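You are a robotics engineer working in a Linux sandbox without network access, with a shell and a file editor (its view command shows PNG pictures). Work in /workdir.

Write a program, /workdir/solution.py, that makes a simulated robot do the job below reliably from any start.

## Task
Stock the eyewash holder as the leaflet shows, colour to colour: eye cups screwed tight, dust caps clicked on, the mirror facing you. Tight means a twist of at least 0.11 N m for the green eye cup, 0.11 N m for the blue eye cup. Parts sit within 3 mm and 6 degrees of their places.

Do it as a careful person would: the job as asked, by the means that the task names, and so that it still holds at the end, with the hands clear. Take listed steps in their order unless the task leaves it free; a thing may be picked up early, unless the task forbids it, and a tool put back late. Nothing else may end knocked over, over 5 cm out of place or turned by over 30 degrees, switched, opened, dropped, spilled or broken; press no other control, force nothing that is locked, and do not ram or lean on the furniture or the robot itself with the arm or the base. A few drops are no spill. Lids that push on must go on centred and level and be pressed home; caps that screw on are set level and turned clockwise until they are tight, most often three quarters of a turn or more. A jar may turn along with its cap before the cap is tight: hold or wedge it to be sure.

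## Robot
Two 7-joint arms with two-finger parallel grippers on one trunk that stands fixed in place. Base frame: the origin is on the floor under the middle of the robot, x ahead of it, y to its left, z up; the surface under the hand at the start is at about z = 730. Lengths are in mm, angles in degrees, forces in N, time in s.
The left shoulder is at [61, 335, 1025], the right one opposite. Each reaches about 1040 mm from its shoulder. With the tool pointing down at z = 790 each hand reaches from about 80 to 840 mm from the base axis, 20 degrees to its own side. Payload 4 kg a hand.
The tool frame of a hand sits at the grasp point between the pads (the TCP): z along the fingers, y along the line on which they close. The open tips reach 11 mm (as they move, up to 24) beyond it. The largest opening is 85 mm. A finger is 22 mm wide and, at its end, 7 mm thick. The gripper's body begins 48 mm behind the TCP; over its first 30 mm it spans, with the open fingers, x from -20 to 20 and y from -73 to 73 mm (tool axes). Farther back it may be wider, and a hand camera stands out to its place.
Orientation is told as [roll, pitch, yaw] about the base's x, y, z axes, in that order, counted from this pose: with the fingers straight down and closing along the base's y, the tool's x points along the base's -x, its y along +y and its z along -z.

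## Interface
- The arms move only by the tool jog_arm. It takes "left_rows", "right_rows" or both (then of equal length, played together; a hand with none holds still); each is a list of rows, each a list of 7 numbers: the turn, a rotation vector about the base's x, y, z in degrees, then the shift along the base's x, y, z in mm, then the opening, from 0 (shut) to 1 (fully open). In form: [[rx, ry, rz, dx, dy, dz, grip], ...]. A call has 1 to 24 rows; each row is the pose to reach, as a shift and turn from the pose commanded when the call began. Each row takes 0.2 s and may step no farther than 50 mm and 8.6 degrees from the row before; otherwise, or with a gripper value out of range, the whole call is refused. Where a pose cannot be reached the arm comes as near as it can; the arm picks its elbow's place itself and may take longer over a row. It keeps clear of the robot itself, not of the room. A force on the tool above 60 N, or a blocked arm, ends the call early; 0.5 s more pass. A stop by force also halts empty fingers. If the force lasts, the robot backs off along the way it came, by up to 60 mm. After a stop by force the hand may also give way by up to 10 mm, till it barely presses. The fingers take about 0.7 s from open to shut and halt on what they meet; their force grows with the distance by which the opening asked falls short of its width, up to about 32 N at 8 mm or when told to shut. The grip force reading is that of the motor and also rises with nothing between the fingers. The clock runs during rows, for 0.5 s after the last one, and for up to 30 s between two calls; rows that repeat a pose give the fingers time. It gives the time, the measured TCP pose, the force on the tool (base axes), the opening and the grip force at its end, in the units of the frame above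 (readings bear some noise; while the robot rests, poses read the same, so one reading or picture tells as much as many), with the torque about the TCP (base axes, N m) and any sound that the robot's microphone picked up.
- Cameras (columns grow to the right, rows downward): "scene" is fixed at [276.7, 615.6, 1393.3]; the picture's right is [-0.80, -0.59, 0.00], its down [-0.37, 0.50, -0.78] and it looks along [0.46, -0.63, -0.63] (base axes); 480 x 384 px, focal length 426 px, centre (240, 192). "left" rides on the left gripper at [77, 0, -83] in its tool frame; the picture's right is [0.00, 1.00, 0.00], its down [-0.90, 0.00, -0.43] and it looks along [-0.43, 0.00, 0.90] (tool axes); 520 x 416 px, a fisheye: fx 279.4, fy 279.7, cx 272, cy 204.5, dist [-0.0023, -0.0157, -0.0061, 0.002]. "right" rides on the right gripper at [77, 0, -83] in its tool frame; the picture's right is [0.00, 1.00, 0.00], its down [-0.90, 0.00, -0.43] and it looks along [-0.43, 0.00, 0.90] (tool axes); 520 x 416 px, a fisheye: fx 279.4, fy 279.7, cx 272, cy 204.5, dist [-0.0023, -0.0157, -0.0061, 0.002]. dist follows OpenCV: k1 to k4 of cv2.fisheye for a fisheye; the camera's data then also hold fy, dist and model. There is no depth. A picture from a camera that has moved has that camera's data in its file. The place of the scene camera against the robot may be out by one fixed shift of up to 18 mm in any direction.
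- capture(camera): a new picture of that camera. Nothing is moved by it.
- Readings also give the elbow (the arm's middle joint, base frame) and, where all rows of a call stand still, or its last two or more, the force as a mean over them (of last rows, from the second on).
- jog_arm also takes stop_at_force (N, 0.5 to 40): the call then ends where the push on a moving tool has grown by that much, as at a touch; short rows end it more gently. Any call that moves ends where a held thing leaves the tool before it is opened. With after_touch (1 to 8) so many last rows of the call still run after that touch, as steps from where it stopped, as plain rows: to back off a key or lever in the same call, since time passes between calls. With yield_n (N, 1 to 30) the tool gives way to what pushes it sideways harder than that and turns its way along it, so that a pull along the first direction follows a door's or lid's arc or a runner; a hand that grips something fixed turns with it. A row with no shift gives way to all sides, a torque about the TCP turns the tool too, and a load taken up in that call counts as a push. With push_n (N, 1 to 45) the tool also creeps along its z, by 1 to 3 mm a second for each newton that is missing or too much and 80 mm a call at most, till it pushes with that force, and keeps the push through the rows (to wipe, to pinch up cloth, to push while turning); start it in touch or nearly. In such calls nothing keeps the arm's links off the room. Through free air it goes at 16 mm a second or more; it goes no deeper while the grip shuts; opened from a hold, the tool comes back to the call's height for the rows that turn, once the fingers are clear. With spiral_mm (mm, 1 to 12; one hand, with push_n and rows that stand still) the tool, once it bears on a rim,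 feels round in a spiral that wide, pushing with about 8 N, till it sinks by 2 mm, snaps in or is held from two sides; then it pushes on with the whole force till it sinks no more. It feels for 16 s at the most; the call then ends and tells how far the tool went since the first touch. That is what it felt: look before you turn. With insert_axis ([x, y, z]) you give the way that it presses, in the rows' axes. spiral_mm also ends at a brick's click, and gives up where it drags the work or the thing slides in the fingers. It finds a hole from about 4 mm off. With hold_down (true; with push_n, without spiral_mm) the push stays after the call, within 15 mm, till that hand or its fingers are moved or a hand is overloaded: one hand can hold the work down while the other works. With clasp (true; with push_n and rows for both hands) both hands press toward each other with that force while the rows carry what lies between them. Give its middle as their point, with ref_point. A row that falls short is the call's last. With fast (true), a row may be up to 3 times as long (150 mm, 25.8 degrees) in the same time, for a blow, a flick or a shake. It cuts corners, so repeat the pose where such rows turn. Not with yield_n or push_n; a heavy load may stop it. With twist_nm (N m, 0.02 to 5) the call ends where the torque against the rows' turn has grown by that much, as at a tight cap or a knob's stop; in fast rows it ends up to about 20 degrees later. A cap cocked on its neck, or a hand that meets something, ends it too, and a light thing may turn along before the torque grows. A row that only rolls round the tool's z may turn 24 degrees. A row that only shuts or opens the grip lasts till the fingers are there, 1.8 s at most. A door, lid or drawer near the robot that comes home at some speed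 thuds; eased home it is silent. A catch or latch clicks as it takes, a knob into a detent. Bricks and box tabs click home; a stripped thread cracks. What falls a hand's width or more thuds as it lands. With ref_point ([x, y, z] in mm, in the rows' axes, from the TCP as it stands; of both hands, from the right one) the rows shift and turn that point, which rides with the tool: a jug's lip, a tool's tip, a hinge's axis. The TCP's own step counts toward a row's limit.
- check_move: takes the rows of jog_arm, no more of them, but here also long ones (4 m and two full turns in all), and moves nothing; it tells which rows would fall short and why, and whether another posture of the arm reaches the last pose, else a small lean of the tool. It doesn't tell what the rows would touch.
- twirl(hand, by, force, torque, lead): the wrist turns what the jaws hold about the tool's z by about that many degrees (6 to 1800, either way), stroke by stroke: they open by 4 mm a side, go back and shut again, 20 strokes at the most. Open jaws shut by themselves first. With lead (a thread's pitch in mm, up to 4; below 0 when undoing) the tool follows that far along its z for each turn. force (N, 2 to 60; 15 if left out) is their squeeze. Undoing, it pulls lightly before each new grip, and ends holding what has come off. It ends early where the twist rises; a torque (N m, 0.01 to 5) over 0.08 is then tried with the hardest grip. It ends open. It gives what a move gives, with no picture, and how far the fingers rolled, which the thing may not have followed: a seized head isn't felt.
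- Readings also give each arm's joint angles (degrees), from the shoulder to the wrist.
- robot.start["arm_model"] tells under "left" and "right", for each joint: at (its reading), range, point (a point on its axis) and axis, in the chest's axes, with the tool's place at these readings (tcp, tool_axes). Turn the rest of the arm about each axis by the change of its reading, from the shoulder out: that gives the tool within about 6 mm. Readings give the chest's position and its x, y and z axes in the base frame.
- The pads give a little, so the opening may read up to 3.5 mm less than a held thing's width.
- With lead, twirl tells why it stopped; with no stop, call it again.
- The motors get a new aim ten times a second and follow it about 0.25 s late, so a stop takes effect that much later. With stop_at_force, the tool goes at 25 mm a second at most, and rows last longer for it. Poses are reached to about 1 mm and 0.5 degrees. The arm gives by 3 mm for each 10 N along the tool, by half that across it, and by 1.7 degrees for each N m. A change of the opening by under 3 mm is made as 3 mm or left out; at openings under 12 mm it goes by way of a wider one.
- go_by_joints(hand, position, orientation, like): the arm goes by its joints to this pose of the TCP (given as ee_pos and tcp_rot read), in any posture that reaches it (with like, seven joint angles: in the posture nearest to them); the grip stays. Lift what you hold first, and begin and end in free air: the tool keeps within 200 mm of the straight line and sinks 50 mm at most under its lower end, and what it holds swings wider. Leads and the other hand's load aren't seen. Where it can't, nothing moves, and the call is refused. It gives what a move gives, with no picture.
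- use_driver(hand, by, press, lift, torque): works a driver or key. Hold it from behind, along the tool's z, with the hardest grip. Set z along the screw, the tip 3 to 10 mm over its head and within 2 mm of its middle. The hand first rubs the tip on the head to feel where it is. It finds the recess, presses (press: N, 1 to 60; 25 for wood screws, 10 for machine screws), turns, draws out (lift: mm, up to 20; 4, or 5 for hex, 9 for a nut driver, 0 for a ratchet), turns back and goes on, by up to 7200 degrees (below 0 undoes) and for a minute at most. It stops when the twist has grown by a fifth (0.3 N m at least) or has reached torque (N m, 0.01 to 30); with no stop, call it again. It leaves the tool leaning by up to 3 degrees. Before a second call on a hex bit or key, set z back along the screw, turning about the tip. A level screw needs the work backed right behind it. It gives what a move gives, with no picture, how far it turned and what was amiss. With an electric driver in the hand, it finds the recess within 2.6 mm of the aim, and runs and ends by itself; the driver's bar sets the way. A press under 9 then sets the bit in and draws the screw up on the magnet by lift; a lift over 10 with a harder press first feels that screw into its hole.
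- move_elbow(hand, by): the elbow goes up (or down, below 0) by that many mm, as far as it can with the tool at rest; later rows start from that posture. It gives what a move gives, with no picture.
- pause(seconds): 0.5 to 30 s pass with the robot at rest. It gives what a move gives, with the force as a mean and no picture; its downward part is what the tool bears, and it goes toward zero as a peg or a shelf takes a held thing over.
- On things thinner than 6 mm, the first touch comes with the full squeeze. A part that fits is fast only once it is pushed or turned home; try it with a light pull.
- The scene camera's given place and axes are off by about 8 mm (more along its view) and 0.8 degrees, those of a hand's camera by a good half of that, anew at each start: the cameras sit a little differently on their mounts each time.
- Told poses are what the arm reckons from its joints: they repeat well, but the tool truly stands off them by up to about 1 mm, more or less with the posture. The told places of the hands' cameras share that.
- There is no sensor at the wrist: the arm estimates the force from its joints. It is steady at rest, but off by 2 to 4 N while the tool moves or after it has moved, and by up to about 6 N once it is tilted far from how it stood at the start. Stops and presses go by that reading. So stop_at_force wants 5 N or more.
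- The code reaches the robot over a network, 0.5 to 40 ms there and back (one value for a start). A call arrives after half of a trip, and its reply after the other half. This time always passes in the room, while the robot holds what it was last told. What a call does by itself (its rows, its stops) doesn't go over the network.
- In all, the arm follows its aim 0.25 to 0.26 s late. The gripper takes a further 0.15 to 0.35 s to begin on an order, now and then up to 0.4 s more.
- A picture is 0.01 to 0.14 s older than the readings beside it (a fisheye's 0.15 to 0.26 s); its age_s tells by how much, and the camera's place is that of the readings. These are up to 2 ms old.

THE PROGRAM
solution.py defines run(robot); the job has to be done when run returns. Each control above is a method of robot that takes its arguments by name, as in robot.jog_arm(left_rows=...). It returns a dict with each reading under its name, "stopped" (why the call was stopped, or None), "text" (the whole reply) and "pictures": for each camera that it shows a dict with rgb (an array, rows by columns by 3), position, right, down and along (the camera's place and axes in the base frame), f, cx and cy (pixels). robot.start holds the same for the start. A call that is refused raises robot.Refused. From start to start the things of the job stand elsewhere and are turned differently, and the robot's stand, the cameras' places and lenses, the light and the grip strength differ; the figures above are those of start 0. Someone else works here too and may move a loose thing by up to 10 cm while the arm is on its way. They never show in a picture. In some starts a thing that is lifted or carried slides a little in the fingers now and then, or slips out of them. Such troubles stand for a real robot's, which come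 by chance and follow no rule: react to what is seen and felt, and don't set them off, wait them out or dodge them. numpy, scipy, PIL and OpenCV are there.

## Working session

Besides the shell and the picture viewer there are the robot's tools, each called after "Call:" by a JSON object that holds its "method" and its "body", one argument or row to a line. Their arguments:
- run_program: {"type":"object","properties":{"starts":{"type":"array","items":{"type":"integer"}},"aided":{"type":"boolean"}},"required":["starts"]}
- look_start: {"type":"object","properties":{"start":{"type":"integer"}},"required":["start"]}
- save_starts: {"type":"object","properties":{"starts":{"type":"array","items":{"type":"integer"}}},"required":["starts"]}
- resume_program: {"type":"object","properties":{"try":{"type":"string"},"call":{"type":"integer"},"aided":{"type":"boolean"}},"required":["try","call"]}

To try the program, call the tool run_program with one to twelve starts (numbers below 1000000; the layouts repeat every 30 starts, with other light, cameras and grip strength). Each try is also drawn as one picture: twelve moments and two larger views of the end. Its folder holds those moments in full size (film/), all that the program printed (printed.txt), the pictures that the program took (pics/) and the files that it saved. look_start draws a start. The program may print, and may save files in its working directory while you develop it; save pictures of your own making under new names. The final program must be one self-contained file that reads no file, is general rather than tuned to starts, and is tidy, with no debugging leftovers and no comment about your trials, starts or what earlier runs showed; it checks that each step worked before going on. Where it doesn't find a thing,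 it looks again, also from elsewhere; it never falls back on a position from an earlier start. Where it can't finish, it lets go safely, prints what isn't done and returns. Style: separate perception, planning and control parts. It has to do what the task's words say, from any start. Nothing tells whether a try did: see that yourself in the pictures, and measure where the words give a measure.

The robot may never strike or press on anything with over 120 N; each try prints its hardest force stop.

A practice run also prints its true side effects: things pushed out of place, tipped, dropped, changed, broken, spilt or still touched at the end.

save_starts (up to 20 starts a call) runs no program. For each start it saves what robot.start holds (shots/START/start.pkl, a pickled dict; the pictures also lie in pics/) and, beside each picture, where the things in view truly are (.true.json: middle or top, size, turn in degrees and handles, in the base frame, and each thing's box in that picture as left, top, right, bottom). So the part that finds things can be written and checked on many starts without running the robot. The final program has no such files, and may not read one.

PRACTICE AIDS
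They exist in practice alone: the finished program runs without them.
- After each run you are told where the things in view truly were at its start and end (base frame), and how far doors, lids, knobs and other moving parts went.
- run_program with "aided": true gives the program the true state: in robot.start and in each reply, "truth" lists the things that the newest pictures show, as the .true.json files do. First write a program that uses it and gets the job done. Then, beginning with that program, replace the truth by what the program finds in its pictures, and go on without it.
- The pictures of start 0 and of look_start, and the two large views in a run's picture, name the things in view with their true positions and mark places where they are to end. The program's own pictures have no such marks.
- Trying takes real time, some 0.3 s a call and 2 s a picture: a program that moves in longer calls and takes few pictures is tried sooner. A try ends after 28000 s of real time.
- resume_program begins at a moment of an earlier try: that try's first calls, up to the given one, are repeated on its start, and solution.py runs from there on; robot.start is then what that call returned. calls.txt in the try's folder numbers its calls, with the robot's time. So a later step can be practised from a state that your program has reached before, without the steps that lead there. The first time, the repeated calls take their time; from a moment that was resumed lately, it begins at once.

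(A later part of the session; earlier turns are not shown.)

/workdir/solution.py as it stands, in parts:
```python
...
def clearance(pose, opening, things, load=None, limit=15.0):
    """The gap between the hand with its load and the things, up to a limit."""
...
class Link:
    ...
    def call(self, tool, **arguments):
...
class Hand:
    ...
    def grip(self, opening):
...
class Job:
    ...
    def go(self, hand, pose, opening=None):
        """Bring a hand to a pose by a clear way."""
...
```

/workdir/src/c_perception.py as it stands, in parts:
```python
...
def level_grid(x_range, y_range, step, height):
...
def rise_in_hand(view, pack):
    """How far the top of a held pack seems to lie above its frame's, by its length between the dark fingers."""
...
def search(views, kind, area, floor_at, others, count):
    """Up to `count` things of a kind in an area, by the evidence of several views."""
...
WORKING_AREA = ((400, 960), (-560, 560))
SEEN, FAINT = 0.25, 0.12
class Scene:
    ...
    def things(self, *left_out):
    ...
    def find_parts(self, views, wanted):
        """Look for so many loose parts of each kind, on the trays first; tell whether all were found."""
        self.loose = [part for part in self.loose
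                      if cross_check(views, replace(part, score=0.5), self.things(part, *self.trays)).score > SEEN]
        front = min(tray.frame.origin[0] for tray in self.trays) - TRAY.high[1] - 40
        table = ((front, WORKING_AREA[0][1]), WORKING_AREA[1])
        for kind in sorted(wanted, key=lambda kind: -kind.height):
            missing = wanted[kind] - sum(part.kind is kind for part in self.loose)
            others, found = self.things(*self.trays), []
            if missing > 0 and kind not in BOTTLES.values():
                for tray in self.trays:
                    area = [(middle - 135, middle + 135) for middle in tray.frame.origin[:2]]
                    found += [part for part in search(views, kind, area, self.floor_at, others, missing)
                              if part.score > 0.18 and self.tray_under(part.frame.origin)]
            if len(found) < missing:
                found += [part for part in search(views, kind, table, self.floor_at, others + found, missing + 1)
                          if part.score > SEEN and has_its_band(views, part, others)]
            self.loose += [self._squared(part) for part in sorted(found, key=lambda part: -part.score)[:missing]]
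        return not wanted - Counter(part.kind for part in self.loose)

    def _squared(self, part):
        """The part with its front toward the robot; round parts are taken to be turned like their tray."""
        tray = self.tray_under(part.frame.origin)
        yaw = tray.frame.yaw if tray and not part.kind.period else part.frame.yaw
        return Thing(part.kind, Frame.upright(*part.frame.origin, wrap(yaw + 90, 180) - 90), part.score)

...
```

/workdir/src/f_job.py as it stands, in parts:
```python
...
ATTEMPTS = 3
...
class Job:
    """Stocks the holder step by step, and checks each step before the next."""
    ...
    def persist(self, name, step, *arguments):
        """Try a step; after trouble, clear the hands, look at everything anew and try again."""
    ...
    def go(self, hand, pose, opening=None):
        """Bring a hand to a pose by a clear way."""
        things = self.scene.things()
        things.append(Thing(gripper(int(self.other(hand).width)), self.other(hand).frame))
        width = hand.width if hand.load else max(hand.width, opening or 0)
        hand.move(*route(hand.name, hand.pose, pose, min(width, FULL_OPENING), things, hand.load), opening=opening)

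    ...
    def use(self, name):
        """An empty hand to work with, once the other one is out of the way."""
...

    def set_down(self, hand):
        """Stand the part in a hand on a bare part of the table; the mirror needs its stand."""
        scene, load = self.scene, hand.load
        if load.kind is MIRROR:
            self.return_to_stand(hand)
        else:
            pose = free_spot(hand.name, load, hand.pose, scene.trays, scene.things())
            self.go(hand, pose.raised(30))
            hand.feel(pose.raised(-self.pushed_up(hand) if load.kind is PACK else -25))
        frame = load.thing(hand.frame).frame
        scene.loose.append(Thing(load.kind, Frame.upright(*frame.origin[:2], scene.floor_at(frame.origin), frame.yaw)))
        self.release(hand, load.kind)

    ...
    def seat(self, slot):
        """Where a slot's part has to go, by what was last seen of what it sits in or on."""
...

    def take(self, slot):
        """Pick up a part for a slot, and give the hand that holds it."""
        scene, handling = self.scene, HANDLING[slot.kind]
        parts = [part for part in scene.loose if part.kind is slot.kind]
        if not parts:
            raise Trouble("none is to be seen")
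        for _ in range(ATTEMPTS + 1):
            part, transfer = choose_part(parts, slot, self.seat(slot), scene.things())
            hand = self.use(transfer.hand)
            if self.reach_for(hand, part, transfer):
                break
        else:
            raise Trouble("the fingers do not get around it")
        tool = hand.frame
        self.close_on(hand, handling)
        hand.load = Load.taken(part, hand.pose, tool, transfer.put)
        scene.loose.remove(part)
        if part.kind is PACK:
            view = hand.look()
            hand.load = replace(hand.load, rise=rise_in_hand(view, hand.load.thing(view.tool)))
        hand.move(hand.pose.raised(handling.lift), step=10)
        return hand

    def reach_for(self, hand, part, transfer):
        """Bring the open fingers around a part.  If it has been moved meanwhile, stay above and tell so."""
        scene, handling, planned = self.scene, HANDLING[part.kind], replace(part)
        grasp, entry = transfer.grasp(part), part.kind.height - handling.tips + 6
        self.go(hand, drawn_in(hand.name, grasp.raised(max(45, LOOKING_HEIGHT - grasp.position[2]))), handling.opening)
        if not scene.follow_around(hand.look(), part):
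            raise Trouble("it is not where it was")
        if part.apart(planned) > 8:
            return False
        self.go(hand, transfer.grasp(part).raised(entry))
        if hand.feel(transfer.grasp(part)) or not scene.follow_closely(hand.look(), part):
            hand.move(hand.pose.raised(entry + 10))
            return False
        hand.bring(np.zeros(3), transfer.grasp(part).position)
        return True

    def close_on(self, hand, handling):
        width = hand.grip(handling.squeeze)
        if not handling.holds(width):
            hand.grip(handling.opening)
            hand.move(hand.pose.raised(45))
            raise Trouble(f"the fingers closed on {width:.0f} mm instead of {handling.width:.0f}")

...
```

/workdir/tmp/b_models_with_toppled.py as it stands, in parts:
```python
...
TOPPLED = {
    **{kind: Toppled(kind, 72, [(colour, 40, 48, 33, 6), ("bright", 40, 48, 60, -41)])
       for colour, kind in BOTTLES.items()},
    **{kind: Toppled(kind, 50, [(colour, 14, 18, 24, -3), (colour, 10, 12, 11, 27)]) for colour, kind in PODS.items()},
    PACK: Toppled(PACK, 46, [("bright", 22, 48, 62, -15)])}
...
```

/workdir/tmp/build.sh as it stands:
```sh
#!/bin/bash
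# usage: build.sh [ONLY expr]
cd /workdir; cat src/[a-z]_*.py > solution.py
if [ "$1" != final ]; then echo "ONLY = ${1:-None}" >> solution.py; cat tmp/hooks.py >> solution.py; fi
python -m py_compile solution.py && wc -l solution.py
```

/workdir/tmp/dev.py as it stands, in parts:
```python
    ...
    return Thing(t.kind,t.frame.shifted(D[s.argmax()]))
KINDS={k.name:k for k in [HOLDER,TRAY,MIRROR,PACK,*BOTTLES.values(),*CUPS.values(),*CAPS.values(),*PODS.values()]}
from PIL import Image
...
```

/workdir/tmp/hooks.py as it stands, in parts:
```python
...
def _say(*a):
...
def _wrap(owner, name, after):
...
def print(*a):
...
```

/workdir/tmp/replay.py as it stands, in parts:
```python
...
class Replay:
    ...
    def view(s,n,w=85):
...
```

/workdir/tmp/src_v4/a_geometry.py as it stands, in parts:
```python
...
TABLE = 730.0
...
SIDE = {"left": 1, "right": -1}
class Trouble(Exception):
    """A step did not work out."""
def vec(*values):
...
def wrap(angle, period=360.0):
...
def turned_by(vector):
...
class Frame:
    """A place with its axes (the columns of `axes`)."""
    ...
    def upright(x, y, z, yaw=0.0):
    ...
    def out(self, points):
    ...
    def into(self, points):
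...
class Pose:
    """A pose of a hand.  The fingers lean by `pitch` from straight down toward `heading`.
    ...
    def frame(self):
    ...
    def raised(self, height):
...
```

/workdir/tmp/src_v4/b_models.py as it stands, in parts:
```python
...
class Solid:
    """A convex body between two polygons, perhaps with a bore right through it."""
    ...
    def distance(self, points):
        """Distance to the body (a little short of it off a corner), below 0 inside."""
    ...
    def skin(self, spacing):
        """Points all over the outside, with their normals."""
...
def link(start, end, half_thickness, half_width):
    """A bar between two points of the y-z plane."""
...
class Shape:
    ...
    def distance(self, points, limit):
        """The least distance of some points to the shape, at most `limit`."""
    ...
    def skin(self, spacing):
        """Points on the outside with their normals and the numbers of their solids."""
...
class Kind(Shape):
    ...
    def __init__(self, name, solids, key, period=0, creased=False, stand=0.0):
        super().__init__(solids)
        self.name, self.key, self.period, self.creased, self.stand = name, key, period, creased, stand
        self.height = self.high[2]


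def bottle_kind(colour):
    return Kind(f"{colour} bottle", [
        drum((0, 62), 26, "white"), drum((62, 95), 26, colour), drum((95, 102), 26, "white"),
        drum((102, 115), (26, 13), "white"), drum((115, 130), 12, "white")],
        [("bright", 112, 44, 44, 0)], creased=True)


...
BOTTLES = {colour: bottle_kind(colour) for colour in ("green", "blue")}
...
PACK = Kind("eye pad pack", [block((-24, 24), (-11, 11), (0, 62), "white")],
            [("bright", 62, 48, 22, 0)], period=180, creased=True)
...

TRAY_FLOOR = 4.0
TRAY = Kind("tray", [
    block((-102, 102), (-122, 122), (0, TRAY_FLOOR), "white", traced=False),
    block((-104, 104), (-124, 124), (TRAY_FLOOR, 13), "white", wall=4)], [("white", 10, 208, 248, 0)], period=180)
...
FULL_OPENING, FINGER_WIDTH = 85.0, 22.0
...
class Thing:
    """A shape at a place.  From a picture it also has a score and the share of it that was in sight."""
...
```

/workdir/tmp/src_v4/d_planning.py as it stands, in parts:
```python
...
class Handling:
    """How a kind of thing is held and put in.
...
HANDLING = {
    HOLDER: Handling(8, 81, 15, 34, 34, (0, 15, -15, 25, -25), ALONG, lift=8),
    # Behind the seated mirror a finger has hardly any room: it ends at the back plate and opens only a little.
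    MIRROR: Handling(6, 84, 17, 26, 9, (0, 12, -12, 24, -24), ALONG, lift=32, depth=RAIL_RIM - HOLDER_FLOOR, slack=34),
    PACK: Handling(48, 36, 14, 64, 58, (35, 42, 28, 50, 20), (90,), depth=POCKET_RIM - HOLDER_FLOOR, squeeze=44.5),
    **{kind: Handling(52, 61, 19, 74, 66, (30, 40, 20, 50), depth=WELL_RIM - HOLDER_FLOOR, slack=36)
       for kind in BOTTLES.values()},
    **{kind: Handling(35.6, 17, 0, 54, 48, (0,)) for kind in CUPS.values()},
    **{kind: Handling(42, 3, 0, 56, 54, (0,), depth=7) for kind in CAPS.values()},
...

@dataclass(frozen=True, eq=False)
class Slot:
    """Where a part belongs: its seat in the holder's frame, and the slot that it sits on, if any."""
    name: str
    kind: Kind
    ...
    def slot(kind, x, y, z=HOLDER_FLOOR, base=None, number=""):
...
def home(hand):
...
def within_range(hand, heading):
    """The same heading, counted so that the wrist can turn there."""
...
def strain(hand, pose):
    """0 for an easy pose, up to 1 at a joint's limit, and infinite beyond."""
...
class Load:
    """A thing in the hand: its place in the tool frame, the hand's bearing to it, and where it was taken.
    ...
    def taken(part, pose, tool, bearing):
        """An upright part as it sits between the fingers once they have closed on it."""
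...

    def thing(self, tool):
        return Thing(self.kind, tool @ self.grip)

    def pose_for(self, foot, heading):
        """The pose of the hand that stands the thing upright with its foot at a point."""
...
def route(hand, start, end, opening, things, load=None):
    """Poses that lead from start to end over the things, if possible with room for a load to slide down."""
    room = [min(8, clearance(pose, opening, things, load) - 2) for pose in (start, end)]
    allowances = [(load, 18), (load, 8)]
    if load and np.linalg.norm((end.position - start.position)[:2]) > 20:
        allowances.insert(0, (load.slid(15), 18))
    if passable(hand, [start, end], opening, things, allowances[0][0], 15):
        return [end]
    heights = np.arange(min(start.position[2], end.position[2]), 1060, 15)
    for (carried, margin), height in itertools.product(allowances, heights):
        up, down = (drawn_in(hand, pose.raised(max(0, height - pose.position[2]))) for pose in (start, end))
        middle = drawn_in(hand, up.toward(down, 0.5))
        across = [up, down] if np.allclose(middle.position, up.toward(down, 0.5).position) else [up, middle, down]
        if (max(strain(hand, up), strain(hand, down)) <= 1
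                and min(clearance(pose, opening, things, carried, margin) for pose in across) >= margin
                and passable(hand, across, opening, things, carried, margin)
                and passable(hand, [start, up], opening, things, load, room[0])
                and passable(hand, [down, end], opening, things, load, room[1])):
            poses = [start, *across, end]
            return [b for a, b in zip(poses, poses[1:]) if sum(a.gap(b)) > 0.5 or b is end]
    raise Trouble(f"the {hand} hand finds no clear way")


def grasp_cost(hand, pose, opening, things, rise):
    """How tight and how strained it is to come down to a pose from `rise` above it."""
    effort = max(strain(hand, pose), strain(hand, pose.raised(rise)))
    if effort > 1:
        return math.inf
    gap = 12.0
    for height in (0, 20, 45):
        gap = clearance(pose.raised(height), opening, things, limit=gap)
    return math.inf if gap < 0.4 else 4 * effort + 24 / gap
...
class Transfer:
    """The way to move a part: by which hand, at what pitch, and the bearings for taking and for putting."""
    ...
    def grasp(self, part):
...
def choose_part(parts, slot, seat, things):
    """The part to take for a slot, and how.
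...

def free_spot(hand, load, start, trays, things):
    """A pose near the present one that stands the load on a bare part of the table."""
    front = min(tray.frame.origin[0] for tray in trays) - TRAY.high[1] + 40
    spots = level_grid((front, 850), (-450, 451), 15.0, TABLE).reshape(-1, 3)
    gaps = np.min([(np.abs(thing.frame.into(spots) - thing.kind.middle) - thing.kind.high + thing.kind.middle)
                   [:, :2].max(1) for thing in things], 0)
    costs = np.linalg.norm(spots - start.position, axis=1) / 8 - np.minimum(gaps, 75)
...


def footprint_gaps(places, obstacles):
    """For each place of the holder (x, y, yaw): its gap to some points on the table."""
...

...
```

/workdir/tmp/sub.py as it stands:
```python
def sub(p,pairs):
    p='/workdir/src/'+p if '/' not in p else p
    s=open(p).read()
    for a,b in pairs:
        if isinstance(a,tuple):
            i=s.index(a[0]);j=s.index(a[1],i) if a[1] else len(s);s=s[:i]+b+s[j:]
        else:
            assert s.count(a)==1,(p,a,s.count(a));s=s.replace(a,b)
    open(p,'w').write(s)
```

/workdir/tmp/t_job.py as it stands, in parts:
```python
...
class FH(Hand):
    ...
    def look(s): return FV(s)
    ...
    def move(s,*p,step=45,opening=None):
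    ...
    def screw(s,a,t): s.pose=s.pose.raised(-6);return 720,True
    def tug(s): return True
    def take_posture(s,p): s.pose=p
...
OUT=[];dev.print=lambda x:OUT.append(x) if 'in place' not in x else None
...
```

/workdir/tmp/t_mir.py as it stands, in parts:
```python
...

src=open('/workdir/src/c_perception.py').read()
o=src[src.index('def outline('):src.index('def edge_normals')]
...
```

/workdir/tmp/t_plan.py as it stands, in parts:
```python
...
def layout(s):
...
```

```bash
cd /workdir && sed -n 6,12p src/b_models.py; sed -n 39,80p src/b_models.py; sed -n 149,174p src/a_geometry.py; grep -n -i "toppl\|lying" tmp/b_models_with_toppled.py; sed -n 1,14p src/a_geometry.py
```

```text
class Solid:
    """A convex body between two polygons, perhaps with a bore right through it."""

    def __init__(self, bottom, top, colour=None, bore=None, traced=True):
        self.bottom, self.top, self.colour, self.bore, self.traced = bottom, top, colour, bore, traced
        corners = np.vstack([bottom, top])
    def edges(self, eye):
        """Both ends of every edge that could show from the eye."""
        facing = self.normals[:-2] @ eye > self.offsets[:-2]
        shows = (facing != np.roll(facing, 1)) | (len(facing) == 4)
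        rims = [self.bottom, self.top] + ([self.bore.bottom, self.bore.top] if self.bore else [])
        return (np.vstack(rims + [self.bottom[shows]]),
                np.vstack([np.roll(rim, -1, 0) for rim in rims] + [self.top[shows]]))

    def skin(self, spacing):
        """Points all over the outside, with their normals."""
        def steps(length):
            return np.linspace(0, 1, max(2, math.ceil(length / spacing) + 1))
        points, normals = [], []
        count = len(self.bottom)
        girth = np.linalg.norm(self.top[1] - self.top[0])
        for i in range(0, count, 1 if count == 4 else max(1, min(4, int(spacing / girth)))):
            j = (i + 1) % count
            for across in steps(np.linalg.norm(self.top[j] - self.top[i]))[:-1]:
                a = self.bottom[i] + across * (self.bottom[j] - self.bottom[i])
                b = self.top[i] + across * (self.top[j] - self.top[i])
                rows = [(a, b, i)]
                for rim, end, face in ((self.bottom, a, -2), (self.top, b, -1)):
                    inner = rim.mean(0) if self.bore is None else (
                        self.bore.bottom if face == -2 else self.bore.top)[i] + end - rim[i]
                    rows.append((end + 0.25 * (inner - end), end + 0.75 * (inner - end), face))
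                for start, end, face in rows:
                    line = start + np.outer(steps(np.linalg.norm(end - start)), end - start)
                    points.append(line)
                    normals.append(np.tile(self.normals[face], (len(line), 1)))
        return np.vstack(points), np.vstack(normals)


def _span(normals, offsets, eye, rays):
    """Where rays enter and leave the space inside some planes, and through which of them."""
    rate = rays @ normals.T
    reach = (offsets - normals @ eye) / np.where(np.abs(rate) < 1e-9, 1e-9, rate)
    going_in = np.where(rate <= -1e-9, reach, -np.inf)
    going_out = np.where(rate > -1e-9, reach, np.inf)
    return going_in.max(1), going_out.min(1), going_in.argmax(1), going_out.argmin(1)


def _circle(x, y, z, radius):

def arm_joints(hand, pose, swivel=20.0):
    """Joint angles for a pose with the elbow up and a little out, or None if out of reach."""
    side, axes = SIDE[hand], pose.axes
    to_wrist = pose.position - WRIST_TO_TCP * axes[:, 2] - shoulder(hand)
    span = np.linalg.norm(to_wrist)
    if not UPPER_ARM - FOREARM < span < UPPER_ARM + FOREARM:
        return None
    along = to_wrist / span
    above = unit(UP - along[2] * along)
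    outward = np.cross(above, along) * side
    foot = (UPPER_ARM ** 2 - FOREARM ** 2 + span ** 2) / (2 * span)
    lift = math.cos(math.radians(swivel)) * above + math.sin(math.radians(swivel)) * outward
    elbow = along * foot + math.sqrt(UPPER_ARM ** 2 - foot ** 2) * lift
    upper, fore = elbow / UPPER_ARM, (to_wrist - elbow) / FOREARM
    hinge = unit(np.cross(upper, fore))
    at_elbow = np.column_stack([np.cross(hinge, upper), hinge, upper])
    bend = math.degrees(math.acos(upper @ fore))
    at_wrist = (at_elbow @ about_y(bend)).T @ axes @ about_z(180)
    angles = np.r_[_zyz(at_elbow), bend, _zyz(at_wrist)]
    return angles * [-side, 1, side, 1, side, 1, side]


def _zyz(m):
    return np.degrees([math.atan2(m[1, 2], m[0, 2]), math.acos(np.clip(m[2, 2], -1, 1)),
                       math.atan2(m[2, 1], -m[2, 0])])
199:class Toppled(Kind):
204:        self.lying = Frame(vec(0, -grip, kind.high[1]), turned_by((-90, 0, 0)))
205:        solids = [Solid(self.lying.out(s.bottom), self.lying.out(s.top), s.colour) for s in kind.solids]
206:        super().__init__(f"toppled {kind.name}", solids, key, 360, kind.creased)
209:TOPPLED = {
210:    **{kind: Toppled(kind, 72, [(colour, 40, 48, 33, 6), ("bright", 40, 48, 60, -41)])
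212:    **{kind: Toppled(kind, 50, [(colour, 14, 18, 24, -3), (colour, 10, 12, 11, 27)]) for colour, kind in PODS.items()},
213:    PACK: Toppled(PACK, 46, [("bright", 22, 48, 62, -15)])}
"""Stock an eyewash holder with two arms.

The holder is first turned to face the robot.  Then, in the leaflet's order, come the bottles,
the eye cups, the dust caps, the mirror, the yellow pods, the pink pods and the eye pad packs.

Parts of this file: geometry, models, perception, planning, control, and the job itself.
Lengths are in mm, angles in degrees, forces in N.
"""
import itertools
import math
from collections import Counter
from contextlib import suppress
from dataclasses import dataclass, field, replace
from functools import cached_property, lru_cache
```

```bash
cd /workdir && cp -r src tmp/src_v4b && python - <<'E'
import sys; sys.path.insert(0,'tmp')
from sub import sub
sub('b_models.py',[
("def bottle_kind(colour):",
'''class Toppled(Kind):
    """A kind lying on its side, head toward y.  Its frame sits under the place where it is gripped."""

    def __init__(self, kind, grip, key):
        self.standing = kind
        self.lying = Frame(vec(0, -grip, kind.high[1]), turned_by((-90, 0, 0)))
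        solids = [Solid(self.lying.out(s.bottom), self.lying.out(s.top), s.colour) for s in kind.solids]
        super().__init__(f"toppled {kind.name}", solids, key, 360, kind.creased)


def bottle_kind(colour):'''),
("""
TRAY_FLOOR = 4.0""","""TOPPLED = {kind: Toppled(kind, 66, [(colour, 40, 48, 33, 12), ("bright", 40, 48, 60, -35)])
           for colour, kind in BOTTLES.items()}

TRAY_FLOOR = 4.0""")])
E
cat > tmp/t_lie.py <<'E'
exec(open('/workdir/tmp/replay.py').read())
H=Handling(52,6,14,74,66,())
K=TOPPLED[BOTTLES['blue']]
for x,y in ((700,-100),(780,-220),(900,-200),(900,-400),(700,-420),(800,0),(560,-230)):
    row=[]
    for yaw in range(0,360,30):
        ok=[(h,b,a) for h in ('right','left') for a in (45,35,55,25,15) for b,s in ((90,-1),(270,1)) if max(strain(h,Pose(vec(x,y,756+r),within_range(h,yaw+b),s*a)) for r in (0,80))<=1]
        row.append('%s%d/%d'%(ok[0][0][0],ok[0][1],ok[0][2]) if ok else '-')
    print(x,y,' '.join(row))
for p in (35,45,55,65,75,-35,-45,-55,-65,-75):
    print(p,[(x,y,[h for h in range(-120,181,30) if max(strain('right',Pose(vec(x,y,796+r),h,p)) for r in (0,50))<=1]) for x,y in ((700,-150),(820,-300))])
R=Replay('050_start936'); V=[R.view(n) for n in R.order if 100<n<126]; t0=time.time()
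for k in TOPPLED.values(): print([(t.frame.origin,round(t.frame.yaw),round(t.score,2)) for t in search(V,k,WORKING_AREA,lambda p:TABLE,[],3)],time.time()-t0,len(V))
E
OMP_NUM_THREADS=1 python tmp/t_lie.py
```

```text
700 -100 r90/15 r90/45 r90/45 r90/45 r270/45 r90/45 r90/45 r90/25 - - - -
780 -220 - r90/45 r90/45 r90/45 r270/45 r90/45 r90/45 - - - - -
900 -200 - - r90/45 r90/45 r270/45 r90/55 - - - - - -
900 -400 - - r90/45 r90/45 r270/45 - - - - - - -
700 -420 r90/45 r90/45 r90/45 r90/45 r270/45 r90/45 r90/45 r90/15 r90/15 - r90/15 r90/25
800 0 - l90/45 r90/45 r90/45 r270/45 r90/45 - - - - - -
560 -230 r90/45 r90/45 r90/45 r90/45 r270/45 r90/45 r90/45 r90/45 r90/45 r90/35 r90/35 r90/45
35 [(700, -150, [-60, -30, 0, 30, 60, 90, 120]), (820, -300, [-60, -30, 0, 30, 60])]
45 [(700, -150, [-60, -30, 0, 30, 60, 90]), (820, -300, [-60, -30, 0, 30, 60])]
55 [(700, -150, [-60, -30, 0, 30, 60, 90]), (820, -300, [-60, -30, 0, 30, 60])]
65 [(700, -150, [-60, -30, 0, 30, 60, 90]), (820, -300, [-60, -30, 0, 30, 60])]
75 [(700, -150, [-60, -30, 0, 30, 60, 90]), (820, -300, [-60, -30, 0, 60])]
-35 [(700, -150, [-120, -90, -60, 120, 150, 180]), (820, -300, [-120, 120, 150, 180])]
-45 [(700, -150, [-120, -90, 120, 150, 180]), (820, -300, [-120, 120, 150, 180])]
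-55 [(700, -150, [-120, -90, 120, 150, 180]), (820, -300, [-120, 120, 150, 180])]
-65 [(700, -150, [-120, -90, 120, 150, 180]), (820, -300, [-120, 120, 150, 180])]
-75 [(700, -150, [-120, -90, 120, 150, 180]), (820, -300, [-120, 120, 150, 180])]
[(array([559.33,  94.78, 730.  ]), 91, 0.16), (array([ 930.66, -107.78,  730.  ]), 87, 0.15), (array([661.9 , 214.35, 730.  ]), 92, 0.14)] 2.465052604675293 7
[(array([ 777.93, -219.85,  730.  ]), 9, 0.59), (array([ 628.28, -272.42,  730.  ]), 86, 0.18)] 4.691100835800171 7
```

```bash
cd /workdir && python - <<'E'
import sys; sys.path.insert(0,'tmp')
from sub import sub
sub('b_models.py',[
("        self.height = self.high[2]\n","        self.height, self.standing = self.high[2], self\n"),
("        self.standing = kind\n        self.lying","        self.lying"),
("solids, key, 360, kind.creased)\n","solids, key, 360, kind.creased)\n        self.standing = kind\n"),
])
sub('c_perception.py',[
("sum(part.kind is kind for part in self.loose)","sum(part.kind.standing is kind for part in self.loose)"),
("""            self.loose += [self._squared(part) for part in sorted""",
"""            if len(found) < missing and kind in TOPPLED:
                found += [part for part in search(views, TOPPLED[kind], table, self.floor_at, others, missing + 1)
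                          if part.score > SEEN]
            self.loose += [self._squared(part) for part in sorted"""),
("Counter(part.kind for part in self.loose)","Counter(part.kind.standing for part in self.loose)"),
("""        return Thing(part.kind, Frame.upright(*part.frame.origin, wrap(yaw + 90, 180) - 90), part.score)""",
"""        yaw = wrap(yaw + 90, part.kind.period or 180) - 90
        return Thing(part.kind, Frame.upright(*part.frame.origin, yaw), part.score)"""),
])
sub('d_planning.py',[
("""    **{kind: Handling(35.6,""","""    **{kind: Handling(52, 8, 16, 74, 66, (0, 15, -15, 30, -30), (90, 270)) for kind in TOPPLED.values()},
    **{kind: Handling(35.6,"""),
("""

@dataclass(frozen=True, eq=False)
class Slot:""","""
# Bearings and pitches at which the fingers point toward a toppled part's foot, so that it can be tipped upright.
RAISING_GRIPS = [(90, -35), (90, -45), (270, 55), (270, 45), (90, -28)]


@dataclass(frozen=True, eq=False)
class Slot:"""),
("""    def thing(self, tool):
""","""    def stood_up(self):
        return replace(self, kind=self.kind.standing, grip=self.grip @ self.kind.lying)

    def thing(self, tool):
"""),
(("def free_spot(","def footprint_gaps"),
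'''def bare_spots(kind, near, trays, things):
    """Places on the table with room for a kind, the nearest and roomiest first."""
    front = min(tray.frame.origin[0] for tray in trays) - TRAY.high[1] + 40
    spots = level_grid((front, 850), (-450, 451), 15.0, TABLE).reshape(-1, 3)
    gaps = np.min([(np.abs(thing.frame.into(spots) - thing.kind.middle) - thing.kind.high + thing.kind.middle)
                   [:, :2].max(1) for thing in things], 0)
    costs = np.linalg.norm(spots - near, axis=1) / 8 - np.minimum(gaps, 75)
    return [spots[i] for i in np.argsort(costs) if gaps[i] > kind.high[0] + 10]


def free_spot(hand, load, start, trays, things):
    """A pose near the present one that stands the load on a bare part of the table."""
    def effort(pose):
        return strain(hand, pose) + strain(hand, pose.raised(50)) + abs(pose.heading - start.heading) / 200

    handling = HANDLING[load.kind]
    turns = (0,) if handling.bearings else range(0, 360, 15)
    for spot in bare_spots(load.kind, start.position, trays, things):
        pose = min((load.pose_for(spot, within_range(hand, start.heading + turn)) for turn in turns), key=effort)
        if grasp_cost(hand, pose, handling.opening, things, 50) < 7:
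            return pose
    raise Trouble("there is no room to put it down")


def plan_raising(part, trays, things):
    """How to grip a toppled part, and where to lay it first if it cannot be tipped upright as it lies."""
    handling = HANDLING[part.kind]

    def ways(grips):
        return [Transfer(hand, pitch, bearing, bearing, 0.0) for bearing, pitch in grips for hand in SIDE]

    def feasible(transfers, thing, limit):
        costed = [replace(way, cost=grasp_cost(way.hand, way.grasp(thing), handling.opening, things, 60))
                  for way in transfers]
        return sorted((way for way in costed if way.cost < limit), key=lambda way: way.cost)

    direct = feasible(ways(RAISING_GRIPS), part, 12)
    if direct:
        return direct[0], None
    takes = feasible(ways(itertools.product(handling.bearings, handling.pitches)), part, math.inf)
    spots = bare_spots(part.kind, vec(650, part.frame.origin[1] / 2, TABLE), trays, things)[:400:4]
    for spot, yaw in itertools.product(spots, range(-30, 211, 15)):
        laid = Thing(part.kind, Frame.upright(*spot, yaw))
        puts = feasible(takes, laid, 5)
        if puts and feasible(ways(RAISING_GRIPS), laid, 5) and gap_between(laid, things) > 12:
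            return puts[0], puts[0].grasp(laid)
    raise Trouble("it has toppled, and no hand can stand it up")


def gap_between(part, things, limit=15.0):
    points = part.frame.out(part.kind.skin(8.0)[0])
    return min(thing.kind.distance(thing.frame.into(points), limit) for thing in things)


'''),
])
sub('f_job.py',[
('''    def set_down(self, hand):
        """Stand the part in a hand on a bare part of the table; the mirror needs its stand."""''',
'''    def set_down(self, hand, pose=None):
        """Put the part in a hand on a bare part of the table; the mirror needs its stand."""'''),
("pose = free_spot(hand.name","pose = pose or free_spot(hand.name"),
(("    def take(self, slot):","    def reach_for("),
'''    def take(self, slot):
        """Pick up a part for a slot, and give the hand that holds it."""
        self.stand_up(slot.kind)
        parts = [part for part in self.scene.loose if part.kind is slot.kind]
        if not parts:
            raise Trouble("none is seen standing")
        for _ in range(ATTEMPTS + 1):
            part, transfer = choose_part(parts, slot, self.seat(slot), self.scene.things())
            hand = self.use(transfer.hand)
            if self.reach_for(hand, part, transfer):
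                self.lift(hand, part, transfer)
                return hand
        raise Trouble("the fingers do not get around it")

    def stand_up(self, kind):
        """If a part of a kind has toppled, stand it up; it may have to be laid another way first."""
        scene = self.scene
        for _ in range(ATTEMPTS + 1):
            part = next((part for part in scene.loose if part.kind is TOPPLED.get(kind)), None)
            if part is None:
                return
            transfer, laying_pose = plan_raising(part, scene.trays, scene.things(part))
            hand = self.use(transfer.hand)
            if self.reach_for(hand, part, transfer):
                self.lift(hand, part, transfer)
                if laying_pose is None:
                    hand.load = hand.load.stood_up()
                self.set_down(hand, laying_pose)

'''),
("    def close_on(self, hand, handling):",
'''    def lift(self, hand, part, transfer):
        """Grip the part that the fingers are around, and lift it free."""
        handling, tool = HANDLING[part.kind], hand.frame
        self.close_on(hand, handling)
        hand.load = Load.taken(part, hand.pose, tool, transfer.put)
        self.scene.loose.remove(part)
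        if part.kind is PACK:
            view = hand.look()
            hand.load = replace(hand.load, rise=rise_in_hand(view, hand.load.thing(view.tool)))
        hand.move(hand.pose.raised(handling.lift), step=10)

    def close_on(self, hand, handling):'''),
])
E
sed -n 1,19p tmp/t_job.py; sed -n 35,60p tmp/t_job.py
```

```text
# kinematic dry run of the real Job code: python t_job.py half [seed: move things about]
from t_plan import *
import dev
class FV:
    def __init__(s,h): s.tool=h.frame
class FH(Hand):
    def __init__(s,link,name):
        s.link,s.name,s.side,s.opening,s.pose,s.load,s.w=link,name,SIDE[name],85,home(name),None,85
    width=property(lambda s:s.w);flipped=False;frame=property(lambda s:s.pose.frame)
    def look(s): return FV(s)
    def grip(s,o): s.opening=s.w=o;return o
    def move(s,*p,step=45,opening=None):
        if opening is not None: s.grip(opening)
        s.pose=p[-1]
    def feel(s,p,force=6,step=5):
        j=s.link.job
        if force==7 and step==5 and s.load: s.pose=p.raised(6);return True
        s.pose=p;return False
    def bring(s,pt,t): s.pose=s.pose.shifted((t-s.frame.out(pt))*[1,1,0])
def shuffle(rng,sc,n):
    for t in rng.choice([t for t in sc.loose if not t.kind.stand],n,replace=False):
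        for _ in range(200):
            a=rng.uniform(0,6.28);p=t.frame.origin+rng.uniform(30,100)*vec(np.cos(a),np.sin(a),0);p[2]=sc.floor_at(p)
            c=Thing(t.kind,Frame.upright(*p,t.frame.yaw+rng.uniform(-20,20)*bool(t.kind.period)));P=c.frame.out(c.kind.skin(6.)[0])
            if p[0]>440 and all(o.kind.distance(o.frame.into(P),8)>=8 for o in sc.things(t,*sc.trays)) and all(tr.kind.solids[1].distance(tr.frame.into(P)).min()>0 for tr in sc.trays): t.frame=c.frame;break
if __name__=='__main__':
  for s in range(int(sys.argv[1]),30,2):
    L=layout(s)
    if L is None: print(s,'no truth');continue
    j=Job(None);j.link.job=j;j.scene.holder,j.scene.trays,j.scene.loose=L;t0=time.time();OUT.clear()
    j.persist('h',j.turn_holder)
    if len(sys.argv)>2: shuffle(np.random.default_rng(s+100*int(sys.argv[2])),j.scene,4)
    before={t:t.frame for t in j.scene.loose}
    miss=j.run();print(s,'%.0fs'%(time.time()-t0),sorted(set(OUT)),miss,[(t.kind.name,t.frame.origin[:2].round(),round(t.frame.yaw)) for t in j.scene.loose],flush=True)
```

```bash
cd /workdir && cat > tmp/t_lie2.py <<'E'
from t_job import *
from dev import TOPPLED,gap_between
_p=dev.plan_raising;P=[]
def pr(*a):
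    r=_p(*a);P.append('%s%d/%d%s'%(r[0].hand[0],r[0].take,r[0].pitch,'L' if r[1] else ''));return r
dev.plan_raising=pr
ok=0;N=0
for s in range(int(sys.argv[1]),30,2):
    j=Job(None);j.link.job=j;j.scene.holder,j.scene.trays,j.scene.loose=layout(s);j.persist('h',j.turn_holder);sc=j.scene;rng=np.random.default_rng(s);row=[]
    for slot in j.slots[:2]:
        t=next(t for t in sc.loose if t.kind is slot.kind);sc.loose.remove(t)
        for _ in range(2000):
            a=rng.uniform(0,6.28);p=t.frame.origin+rng.uniform(30,140)*vec(np.cos(a),np.sin(a),0);p[2]=TABLE
            c=Thing(TOPPLED[t.kind],Frame.upright(*p,rng.uniform(-180,180)))
            if 480<p[0]<900 and gap_between(c,sc.things())>2: break
        sc.loose.append(c);P.clear();OUT.clear();t0=time.time();y=c.frame.yaw;j.persist('b',j.stock,slot);N+=1;good=slot in sc.stocked;ok+=good
        row.append(('%s %.0fs'%(' '.join(P),time.time()-t0))+('' if good and not OUT else ' FAIL (%.0f,%.0f,%.0f) %s'%(*p[:2],y,sorted(set(OUT)))))
    print(s,*row,sep=' | ',flush=True)
print(ok,N)
E
cd tmp; export OMP_NUM_THREADS=1; (timeout 560 python t_lie2.py 0 2>&1 | cut -c1-220 | tail -20) & (timeout 560 python t_lie2.py 1 2>&1 | cut -c1-220| tail -20); wait
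```

```text
Traceback (most recent call last):
  File "/workdir/tmp/t_lie2.py", line 9, in <module>
    j=Job(None);j.link.job=j;j.scene.holder,j.scene.trays,j.scene.loose=layout(s);j.persist('h',j.turn_holder);sc=j.scene;rng=np.random.default_rng(s);row=[]
                                                                        ~~~~~~^^^
  File "/workdir/tmp/t_plan.py", line 4, in layout
    T=true_things(things(s));trays=[]
                  ~~~~~~^^^
  File "/workdir/tmp/lay.py", line 5, in things
    for t in json.load(open(f'shots/{s}/pics/000_{c}.true.json'))['things']:
                       ~~~~^^^^^^^^^^^^^^^^^^^^^^^^^^^^^^^^^^^^^
FileNotFoundError: [Errno 2] No such file or directory: 'shots/1/pics/000_scene.true.json'
Traceback (most recent call last):
  File "/workdir/tmp/t_lie2.py", line 9, in <module>
    j=Job(None);j.link.job=j;j.scene.holder,j.scene.trays,j.scene.loose=layout(s);j.persist('h',j.turn_holder);sc=j.scene;rng=np.random.default_rng(s);row=[]
                                                                        ~~~~~~^^^
  File "/workdir/tmp/t_plan.py", line 4, in layout
    T=true_things(things(s));trays=[]
                  ~~~~~~^^^
  File "/workdir/tmp/lay.py", line 5, in things
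    for t in json.load(open(f'shots/{s}/pics/000_{c}.true.json'))['things']:
                       ~~~~^^^^^^^^^^^^^^^^^^^^^^^^^^^^^^^^^^^^^
FileNotFoundError: [Errno 2] No such file or directory: 'shots/0/pics/000_scene.true.json'
```

```bash
cd /workdir; export OMP_NUM_THREADS=1; (timeout 560 python tmp/t_lie2.py 0 2>&1 | cut -c1-220 | tail -20) & (timeout 560 python tmp/t_lie2.py 1 2>&1 | cut -c1-220| tail -20); wait
```

```text
  File "sol", line 1857, in stock
  File "sol", line 1884, in take
  File "sol", line 1905, in stand_up
  File "sol", line 1915, in reach_for
  File "sol", line 1700, in go
  File "sol", line 1249, in route
dev.Trouble: the left hand finds no clear way

During handling of the above exception, another exception occurred:

Traceback (most recent call last):
  File "/workdir/tmp/t_lie2.py", line 16, in <module>
    sc.loose.append(c);P.clear();OUT.clear();t0=time.time();y=c.frame.yaw;j.persist('b',j.stock,slot);N+=1;good=slot in sc.stocked;ok+=good
                                                                          ~~~~~~~~~^^^^^^^^^^^^^^^^^^
  File "sol", line 1687, in persist
  File "sol", line 1721, in clear_hands
  File "sol", line 1728, in let_go
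  File "sol", line 1580, in come_free
  File "sol", line 1483, in reading
AttributeError: 'FL' object has no attribute 'readings'
  File "sol", line 1857, in stock
  File "sol", line 1884, in take
  File "sol", line 1903, in stand_up
  File "/workdir/tmp/t_lie2.py", line 5, in pr
    r=_p(*a);P.append('%s%d/%d%s'%(r[0].hand[0],r[0].take,r[0].pitch,'L' if r[1] else ''));return r
  File "sol", line 1379, in plan_raising
dev.Trouble: it has toppled, and no hand can stand it up

During handling of the above exception, another exception occurred:

Traceback (most recent call last):
  File "/workdir/tmp/t_lie2.py", line 16, in <module>
    sc.loose.append(c);P.clear();OUT.clear();t0=time.time();y=c.frame.yaw;j.persist('b',j.stock,slot);N+=1;good=slot in sc.stocked;ok+=good
                                                                          ~~~~~~~~~^^^^^^^^^^^^^^^^^^
  File "sol", line 1687, in persist
  File "sol", line 1721, in clear_hands
  File "sol", line 1728, in let_go
  File "sol", line 1580, in come_free
  File "sol", line 1483, in reading
AttributeError: 'FL' object has no attribute 'readings'
```

```bash
cd /workdir; sed -i 's/^    def tug(s): return True/    def tug(s): return True\n    def come_free(s): s.pose=s.pose.raised(45)/' tmp/t_job.py; export OMP_NUM_THREADS=1; (timeout 560 python tmp/t_lie2.py 0 2>&1 | cut -c1-200 | tail -16) & (timeout 560 python tmp/t_lie2.py 1 2>&1 | cut -c1-200| tail -16); wait
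```

```text
1 | l90/-35 1s | r90/15L l90/-35 1s FAIL (730,-120,-71) ['Clearing the left hand: the left hand finds no clear way.', 'b: the left hand finds no clear way.']
3 | l90/0L l90/-28 1s | r90/0L l90/-45 1s FAIL (769,-208,53) ['Clearing the left hand: the left hand finds no clear way.', 'b: the left hand finds no clear way.']
5 | l90/-35 0s | r90/15L l90/-35 1s FAIL (739,-184,-42) ['Clearing the left hand: the left hand finds no clear way.', 'b: the left hand finds no clear way.']
7 | l270/45 0s |  0s FAIL (795,-181,2) ['b: it has toppled, and no hand can stand it up.']
9 | l270/45 1s FAIL (806,194,37) ['b: the left hand finds no clear way.'] | r270/55 0s
11 | l270/0L l90/-35 l90/-35 1s FAIL (707,349,37) ['b: the left hand finds no clear way.'] |  0s FAIL (712,-116,-15) ['b: it has toppled, and no hand can stand it up.']
13 | l90/-35 0s | r90/-35 0s
15 | l90/15L l90/-28 1s | r90/15L l270/55 1s FAIL (767,-276,-15) ['Clearing the left hand: the left hand finds no clear way.', 'b: the left hand finds no clear way.']
17 | l90/-35 0s | l270/45 1s FAIL (821,-121,37) ['Clearing the left hand: the left hand finds no clear way.', 'b: the left hand finds no clear way.']
19 | l90/30L r90/-35 1s FAIL (862,80,-68) ['Clearing the right hand: the right hand finds no clear way.', 'b: the right hand finds no clear way.'] |  0s FAIL (867,-392,-23) ['b: it has toppled, and no
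21 | r270/45 1s FAIL (798,97,76) ['Clearing the right hand: the right hand finds no clear way.', 'b: the right hand finds no clear way.'] |  0s FAIL (856,-159,165) ['b: it has toppled, and no hand can
23 | l90/30L r90/-28 2s FAIL (869,224,-134) ['Clearing the right hand: the right hand finds no clear way.', 'b: the right hand finds no clear way.'] | r270/45 1s FAIL (897,-49,127) ['Clearing the righ
25 | l90/15L l90/-35 1s | r90/0L l270/55 1s FAIL (750,-376,-136) ['Clearing the left hand: the left hand finds no clear way.', 'b: the left hand finds no clear way.']
27 | l90/0L l90/-28 1s | r90/0L l90/-45 1s FAIL (758,-239,-74) ['Clearing the left hand: the left hand finds no clear way.', 'b: the left hand finds no clear way.']
29 |  0s FAIL (857,115,7) ['b: it has toppled, and no hand can stand it up.'] | r270/0L l90/-45 1s FAIL (723,-248,42) ['Clearing the left hand: the left hand finds no clear way.', 'b: the left hand fi
25 30
0 | l90/30L r90/-35 1s FAIL (795,117,-165) ['Clearing the right hand: the right hand finds no clear way.', 'b: the right hand finds no clear way.'] | r90/-35 1s FAIL (859,-171,83) ['Clearing the right
2 | l270/30L l90/-35 l90/-35 1s FAIL (847,434,113) ['b: the left hand finds no clear way.'] | r90/-35 r90/-35 r90/-35 1s FAIL (886,-87,82) ['b: the right hand finds no clear way.']
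4 | l270/55 1s FAIL (847,134,134) ['b: the left hand finds no clear way.'] | l270/30L l90/-35 l90/-35 2s FAIL (772,-166,74) ['Clearing the left hand: the left hand finds no clear way.', 'b: the left h
6 | r90/30L l90/-35 1s | r270/55 1s FAIL (820,-301,126) ['Clearing the right hand: the right hand finds no clear way.', 'b: the right hand finds no clear way.']
8 | l90/0L l90/-28 1s | r90/15L r90/-28 1s
10 | l90/-35 1s | r90/15L r90/-28 1s
12 | l90/15L l90/-35 1s | r90/-35 0s
14 | l270/45 1s FAIL (856,191,73) ['Clearing the left hand: the left hand finds no clear way.', 'b: the left hand finds no clear way.'] | r90/15L l270/55 1s FAIL (803,-411,-28) ['Clearing the left han
16 |  0s FAIL (893,324,165) ['b: it has toppled, and no hand can stand it up.'] |  0s FAIL (836,-287,164) ['b: it has toppled, and no hand can stand it up.']
18 |  0s FAIL (837,284,-9) ['b: it has toppled, and no hand can stand it up.'] | r90/15L r90/-28 1s
20 | l270/45 1s FAIL (832,154,70) ['Clearing the left hand: the left hand finds no clear way.', 'b: the left hand finds no clear way.'] | r90/0L l90/-45 1s FAIL (671,-287,-100) ['Clearing the left han
22 |  0s FAIL (781,210,176) ['b: it has toppled, and no hand can stand it up.'] | r90/-45 2s FAIL (702,-511,81) ['Clearing the right hand: the right hand finds no clear way.', 'b: the right hand finds
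24 | l90/-45 l90/-45 l90/-45 1s FAIL (853,271,27) ['b: the left hand finds no clear way.'] | r90/-35 1s FAIL (879,-202,84) ['Clearing the right hand: the right hand finds no clear way.', 'b: the right
26 |  0s FAIL (776,203,17) ['b: it has toppled, and no hand can stand it up.'] | r90/30L l90/-35 1s
28 |  0s FAIL (897,312,175) ['b: it has toppled, and no hand can stand it up.'] |  0s FAIL (835,-384,-9) ['b: it has toppled, and no hand can stand it up.']
21 30
```

```bash
cd /workdir && python - <<'E'
import sys; sys.path.insert(0,'tmp')
from sub import sub
sub('d_planning.py',[
("Handling(52, 8, 16, 74, 66, (0, 15, -15, 30, -30), (90, 270)) for kind in TOPPLED.values()},",
 "Handling(52, 8, 16, 84, 66, (0, 15, -15, 30, -30, 42, -42), (90, 270)) for kind in TOPPLED.values()},"),
("""    raise Trouble(f"the {hand} hand finds no clear way")
""",'''    raise Trouble(f"the {hand} hand finds no clear way")


def route_or_detour(hand, start, end, opening, things, load):
    """A route; where the wrist cannot turn on the way, it turns near home with the fingers straight down."""
    with suppress(Trouble):
        return route(hand, start, end, opening, things, load)
    place = home(hand).position + vec(40, 0, -50)
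    stops = [start, Pose(place, start.heading), Pose(place, end.heading), end]
    return [pose for a, b in zip(stops, stops[1:]) for pose in route(hand, a, b, opening, things, load)]
'''),
(("    def ways(grips):","def gap_between"),
'''    def ways(grips, skews):
        """Fingers that close askew turn the part into line with them."""
        return [Transfer(hand, pitch, bearing + skew, bearing, abs(skew) / 8)
                for bearing, pitch in grips for skew in skews for hand in SIDE]

    def feasible(transfers, thing, limit):
        costs = {way: grasp_cost(way.hand, way.grasp(thing), handling.opening, [thing, *things], 60)
                 for way in transfers}
        return sorted((way for way in costs if costs[way] < limit), key=lambda way: way.cost + costs[way])

    direct = feasible(ways(RAISING_GRIPS, SKEWS[:3]), part, 9)
    if direct:
        return direct[0], None
    takes = feasible(ways(itertools.product(handling.bearings, handling.pitches), SKEWS), part, 25)[:6]
    spots = bare_spots(part.kind, vec(650, part.frame.origin[1] / 2, TABLE), trays, things)[:400:4]
    for spot, take, yaw in itertools.product(spots, takes, range(-30, 211, 15)):
        laid, put = Thing(part.kind, Frame.upright(*spot, yaw)), replace(take, take=take.put)
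        if feasible([put], laid, 5) and feasible(ways(RAISING_GRIPS, [0]), laid, 5) and gap_between(laid, things) > 12:
            return take, put.grasp(laid)
    raise Trouble("it has toppled, and no hand can stand it up")


'''),
("(270, 45), (90, -28)]\n","(270, 45), (90, -28)]\nSKEWS = (0, 15, -15, 24, -24, 31, -31)\n"),
])
sub('f_job.py',[
("""        width = hand.width if hand.load else max(hand.width, opening or 0)
        hand.move(*route(hand.name, hand.pose, pose, min(width, FULL_OPENING), things, hand.load), opening=opening)""",
"""        width = min(FULL_OPENING, hand.width if hand.load else max(hand.width, opening or 0))
        hand.move(*route_or_detour(hand.name, hand.pose, pose, width, things, hand.load), opening=opening)""")])
E
sed -i "s/sorted(set(OUT)))))/{o[-22:] for o in OUT})))/" tmp/t_lie2.py
export OMP_NUM_THREADS=1; (timeout 560 python tmp/t_lie2.py 0 2>&1 | cut -c1-170 | tail -16) & (timeout 560 python tmp/t_lie2.py 1 2>&1 | cut -c1-170| tail -16); wait
```

```text
0 | l90/30L r90/-35 1s | r90/-28 1s
2 | l255/45 1s | r90/-35 1s
4 | l270/45 1s | r270/30L r90/-35 1s
6 | l90/30L r90/-28 1s | r270/55 1s
8 | l90/0L l90/-28 1s | r75/15L r90/-28 1s
10 | l90/-28 1s | r90/15L r90/-28 1s
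12 | l90/15L l90/-28 1s | r270/55 1s
14 | l285/55 1s | r90/15L l90/-35 2s
16 | l66/-42L l90/-35 1s | r255/45 1s
18 | l246/-30L r90/-35 2s | r90/15L r90/-28 1s
20 | l285/55 1s | r90/-15L r90/-35 1s
22 | l75/-28 0s | r75/-28 1s
24 | l90/-35 1s | r90/-28 1s
26 | l75/-28 1s | r90/30L l90/-35 1s
28 |  0s FAIL (897,312,175) {' hand can stand it up.'} | r121/-30L r90/-35 1s
29 30
1 | l90/-28 1s | r105/15L l90/-35 1s
3 | l90/30L r90/-28 1s | r255/45 1s
5 | l90/-28 1s | r90/0L l90/-35 1s
7 | l90/-28 1s | l285/55 1s
9 | l270/45 1s | r270/45 0s
11 | l270/0L l90/-28 1s | r121/30L l90/-28 2s
13 | l90/-35 1s | r90/-28 0s
15 | l90/15L l90/-35 1s | r90/15L l270/55 1s
17 | l90/-28 0s | l270/45 1s
19 | l75/30L r90/-35 1s | r66/30L l90/-35 1s
21 | r270/45 1s | r255/45 1s
23 | l90/30L r90/-28 1s | r270/45 1s
25 | l90/15L l90/-28 1s | r90/0L l270/55 1s
27 | l90/0L l90/-28 1s | r90/0L l90/-45 1s
29 | l105/-45 1s | r270/0L l90/-45 2s
30 30
```

```bash
cd /workdir && sed -i 's/\*CAPS.values(),\*PODS.values()\]}/*CAPS.values(),*PODS.values(),*TOPPLED.values()]}/' tmp/dev.py && cat > tmp/hook_topple.py <<'E'

_put = Job.put; _done = set()
def _put2(self, hand, slot):
    if slot in _done: return _put(self, hand, slot)
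    _done.add(slot)
    rng = np.random.default_rng(int(abs(hand.pose.position[1]) / 7))
    for _ in range(200):
        p = hand.load.pose_for(vec(rng.uniform(720, 800), hand.side * rng.uniform(60, 260), TABLE + 8), rng.uniform(-90, 90))
        d = rng.choice([-1, 1]); q = replace(p, pitch=p.pitch + 30 * d)
        c = Thing(TOPPLED[slot.kind], Frame.upright(*p.position[:2], TABLE, p.heading + 90 * d) @ Frame.upright(0, 66, 0))
        if max(strain(hand.name, x.raised(r)) for x in (p, q) for r in (0, 80)) < .7 and gap_between(c, self.scene.things(), 30) > 20 and clearance(q, 85, self.scene.things(), hand.load) > 5 and c.frame.origin[0] < 830: break
    self.go(hand, p); hand.move(q); hand.load = None; hand.grip(85); self.link.call('pause', seconds=1)
    raise Trouble("dropped for the test")
Job.put = _put2
_wrap(globals(), 'plan_raising', lambda r, part, *a: _say('RAISE', part.frame.origin, round(part.frame.yaw), r))
_wrap(Scene, 'follow_closely', lambda r, s, v, p: _say('  closely', r, p.frame.origin, round(p.frame.yaw)))
E
tmp/build.sh "[0,1]" && cat tmp/hook_topple.py >> solution.py
```

```text
2192 solution.py
```

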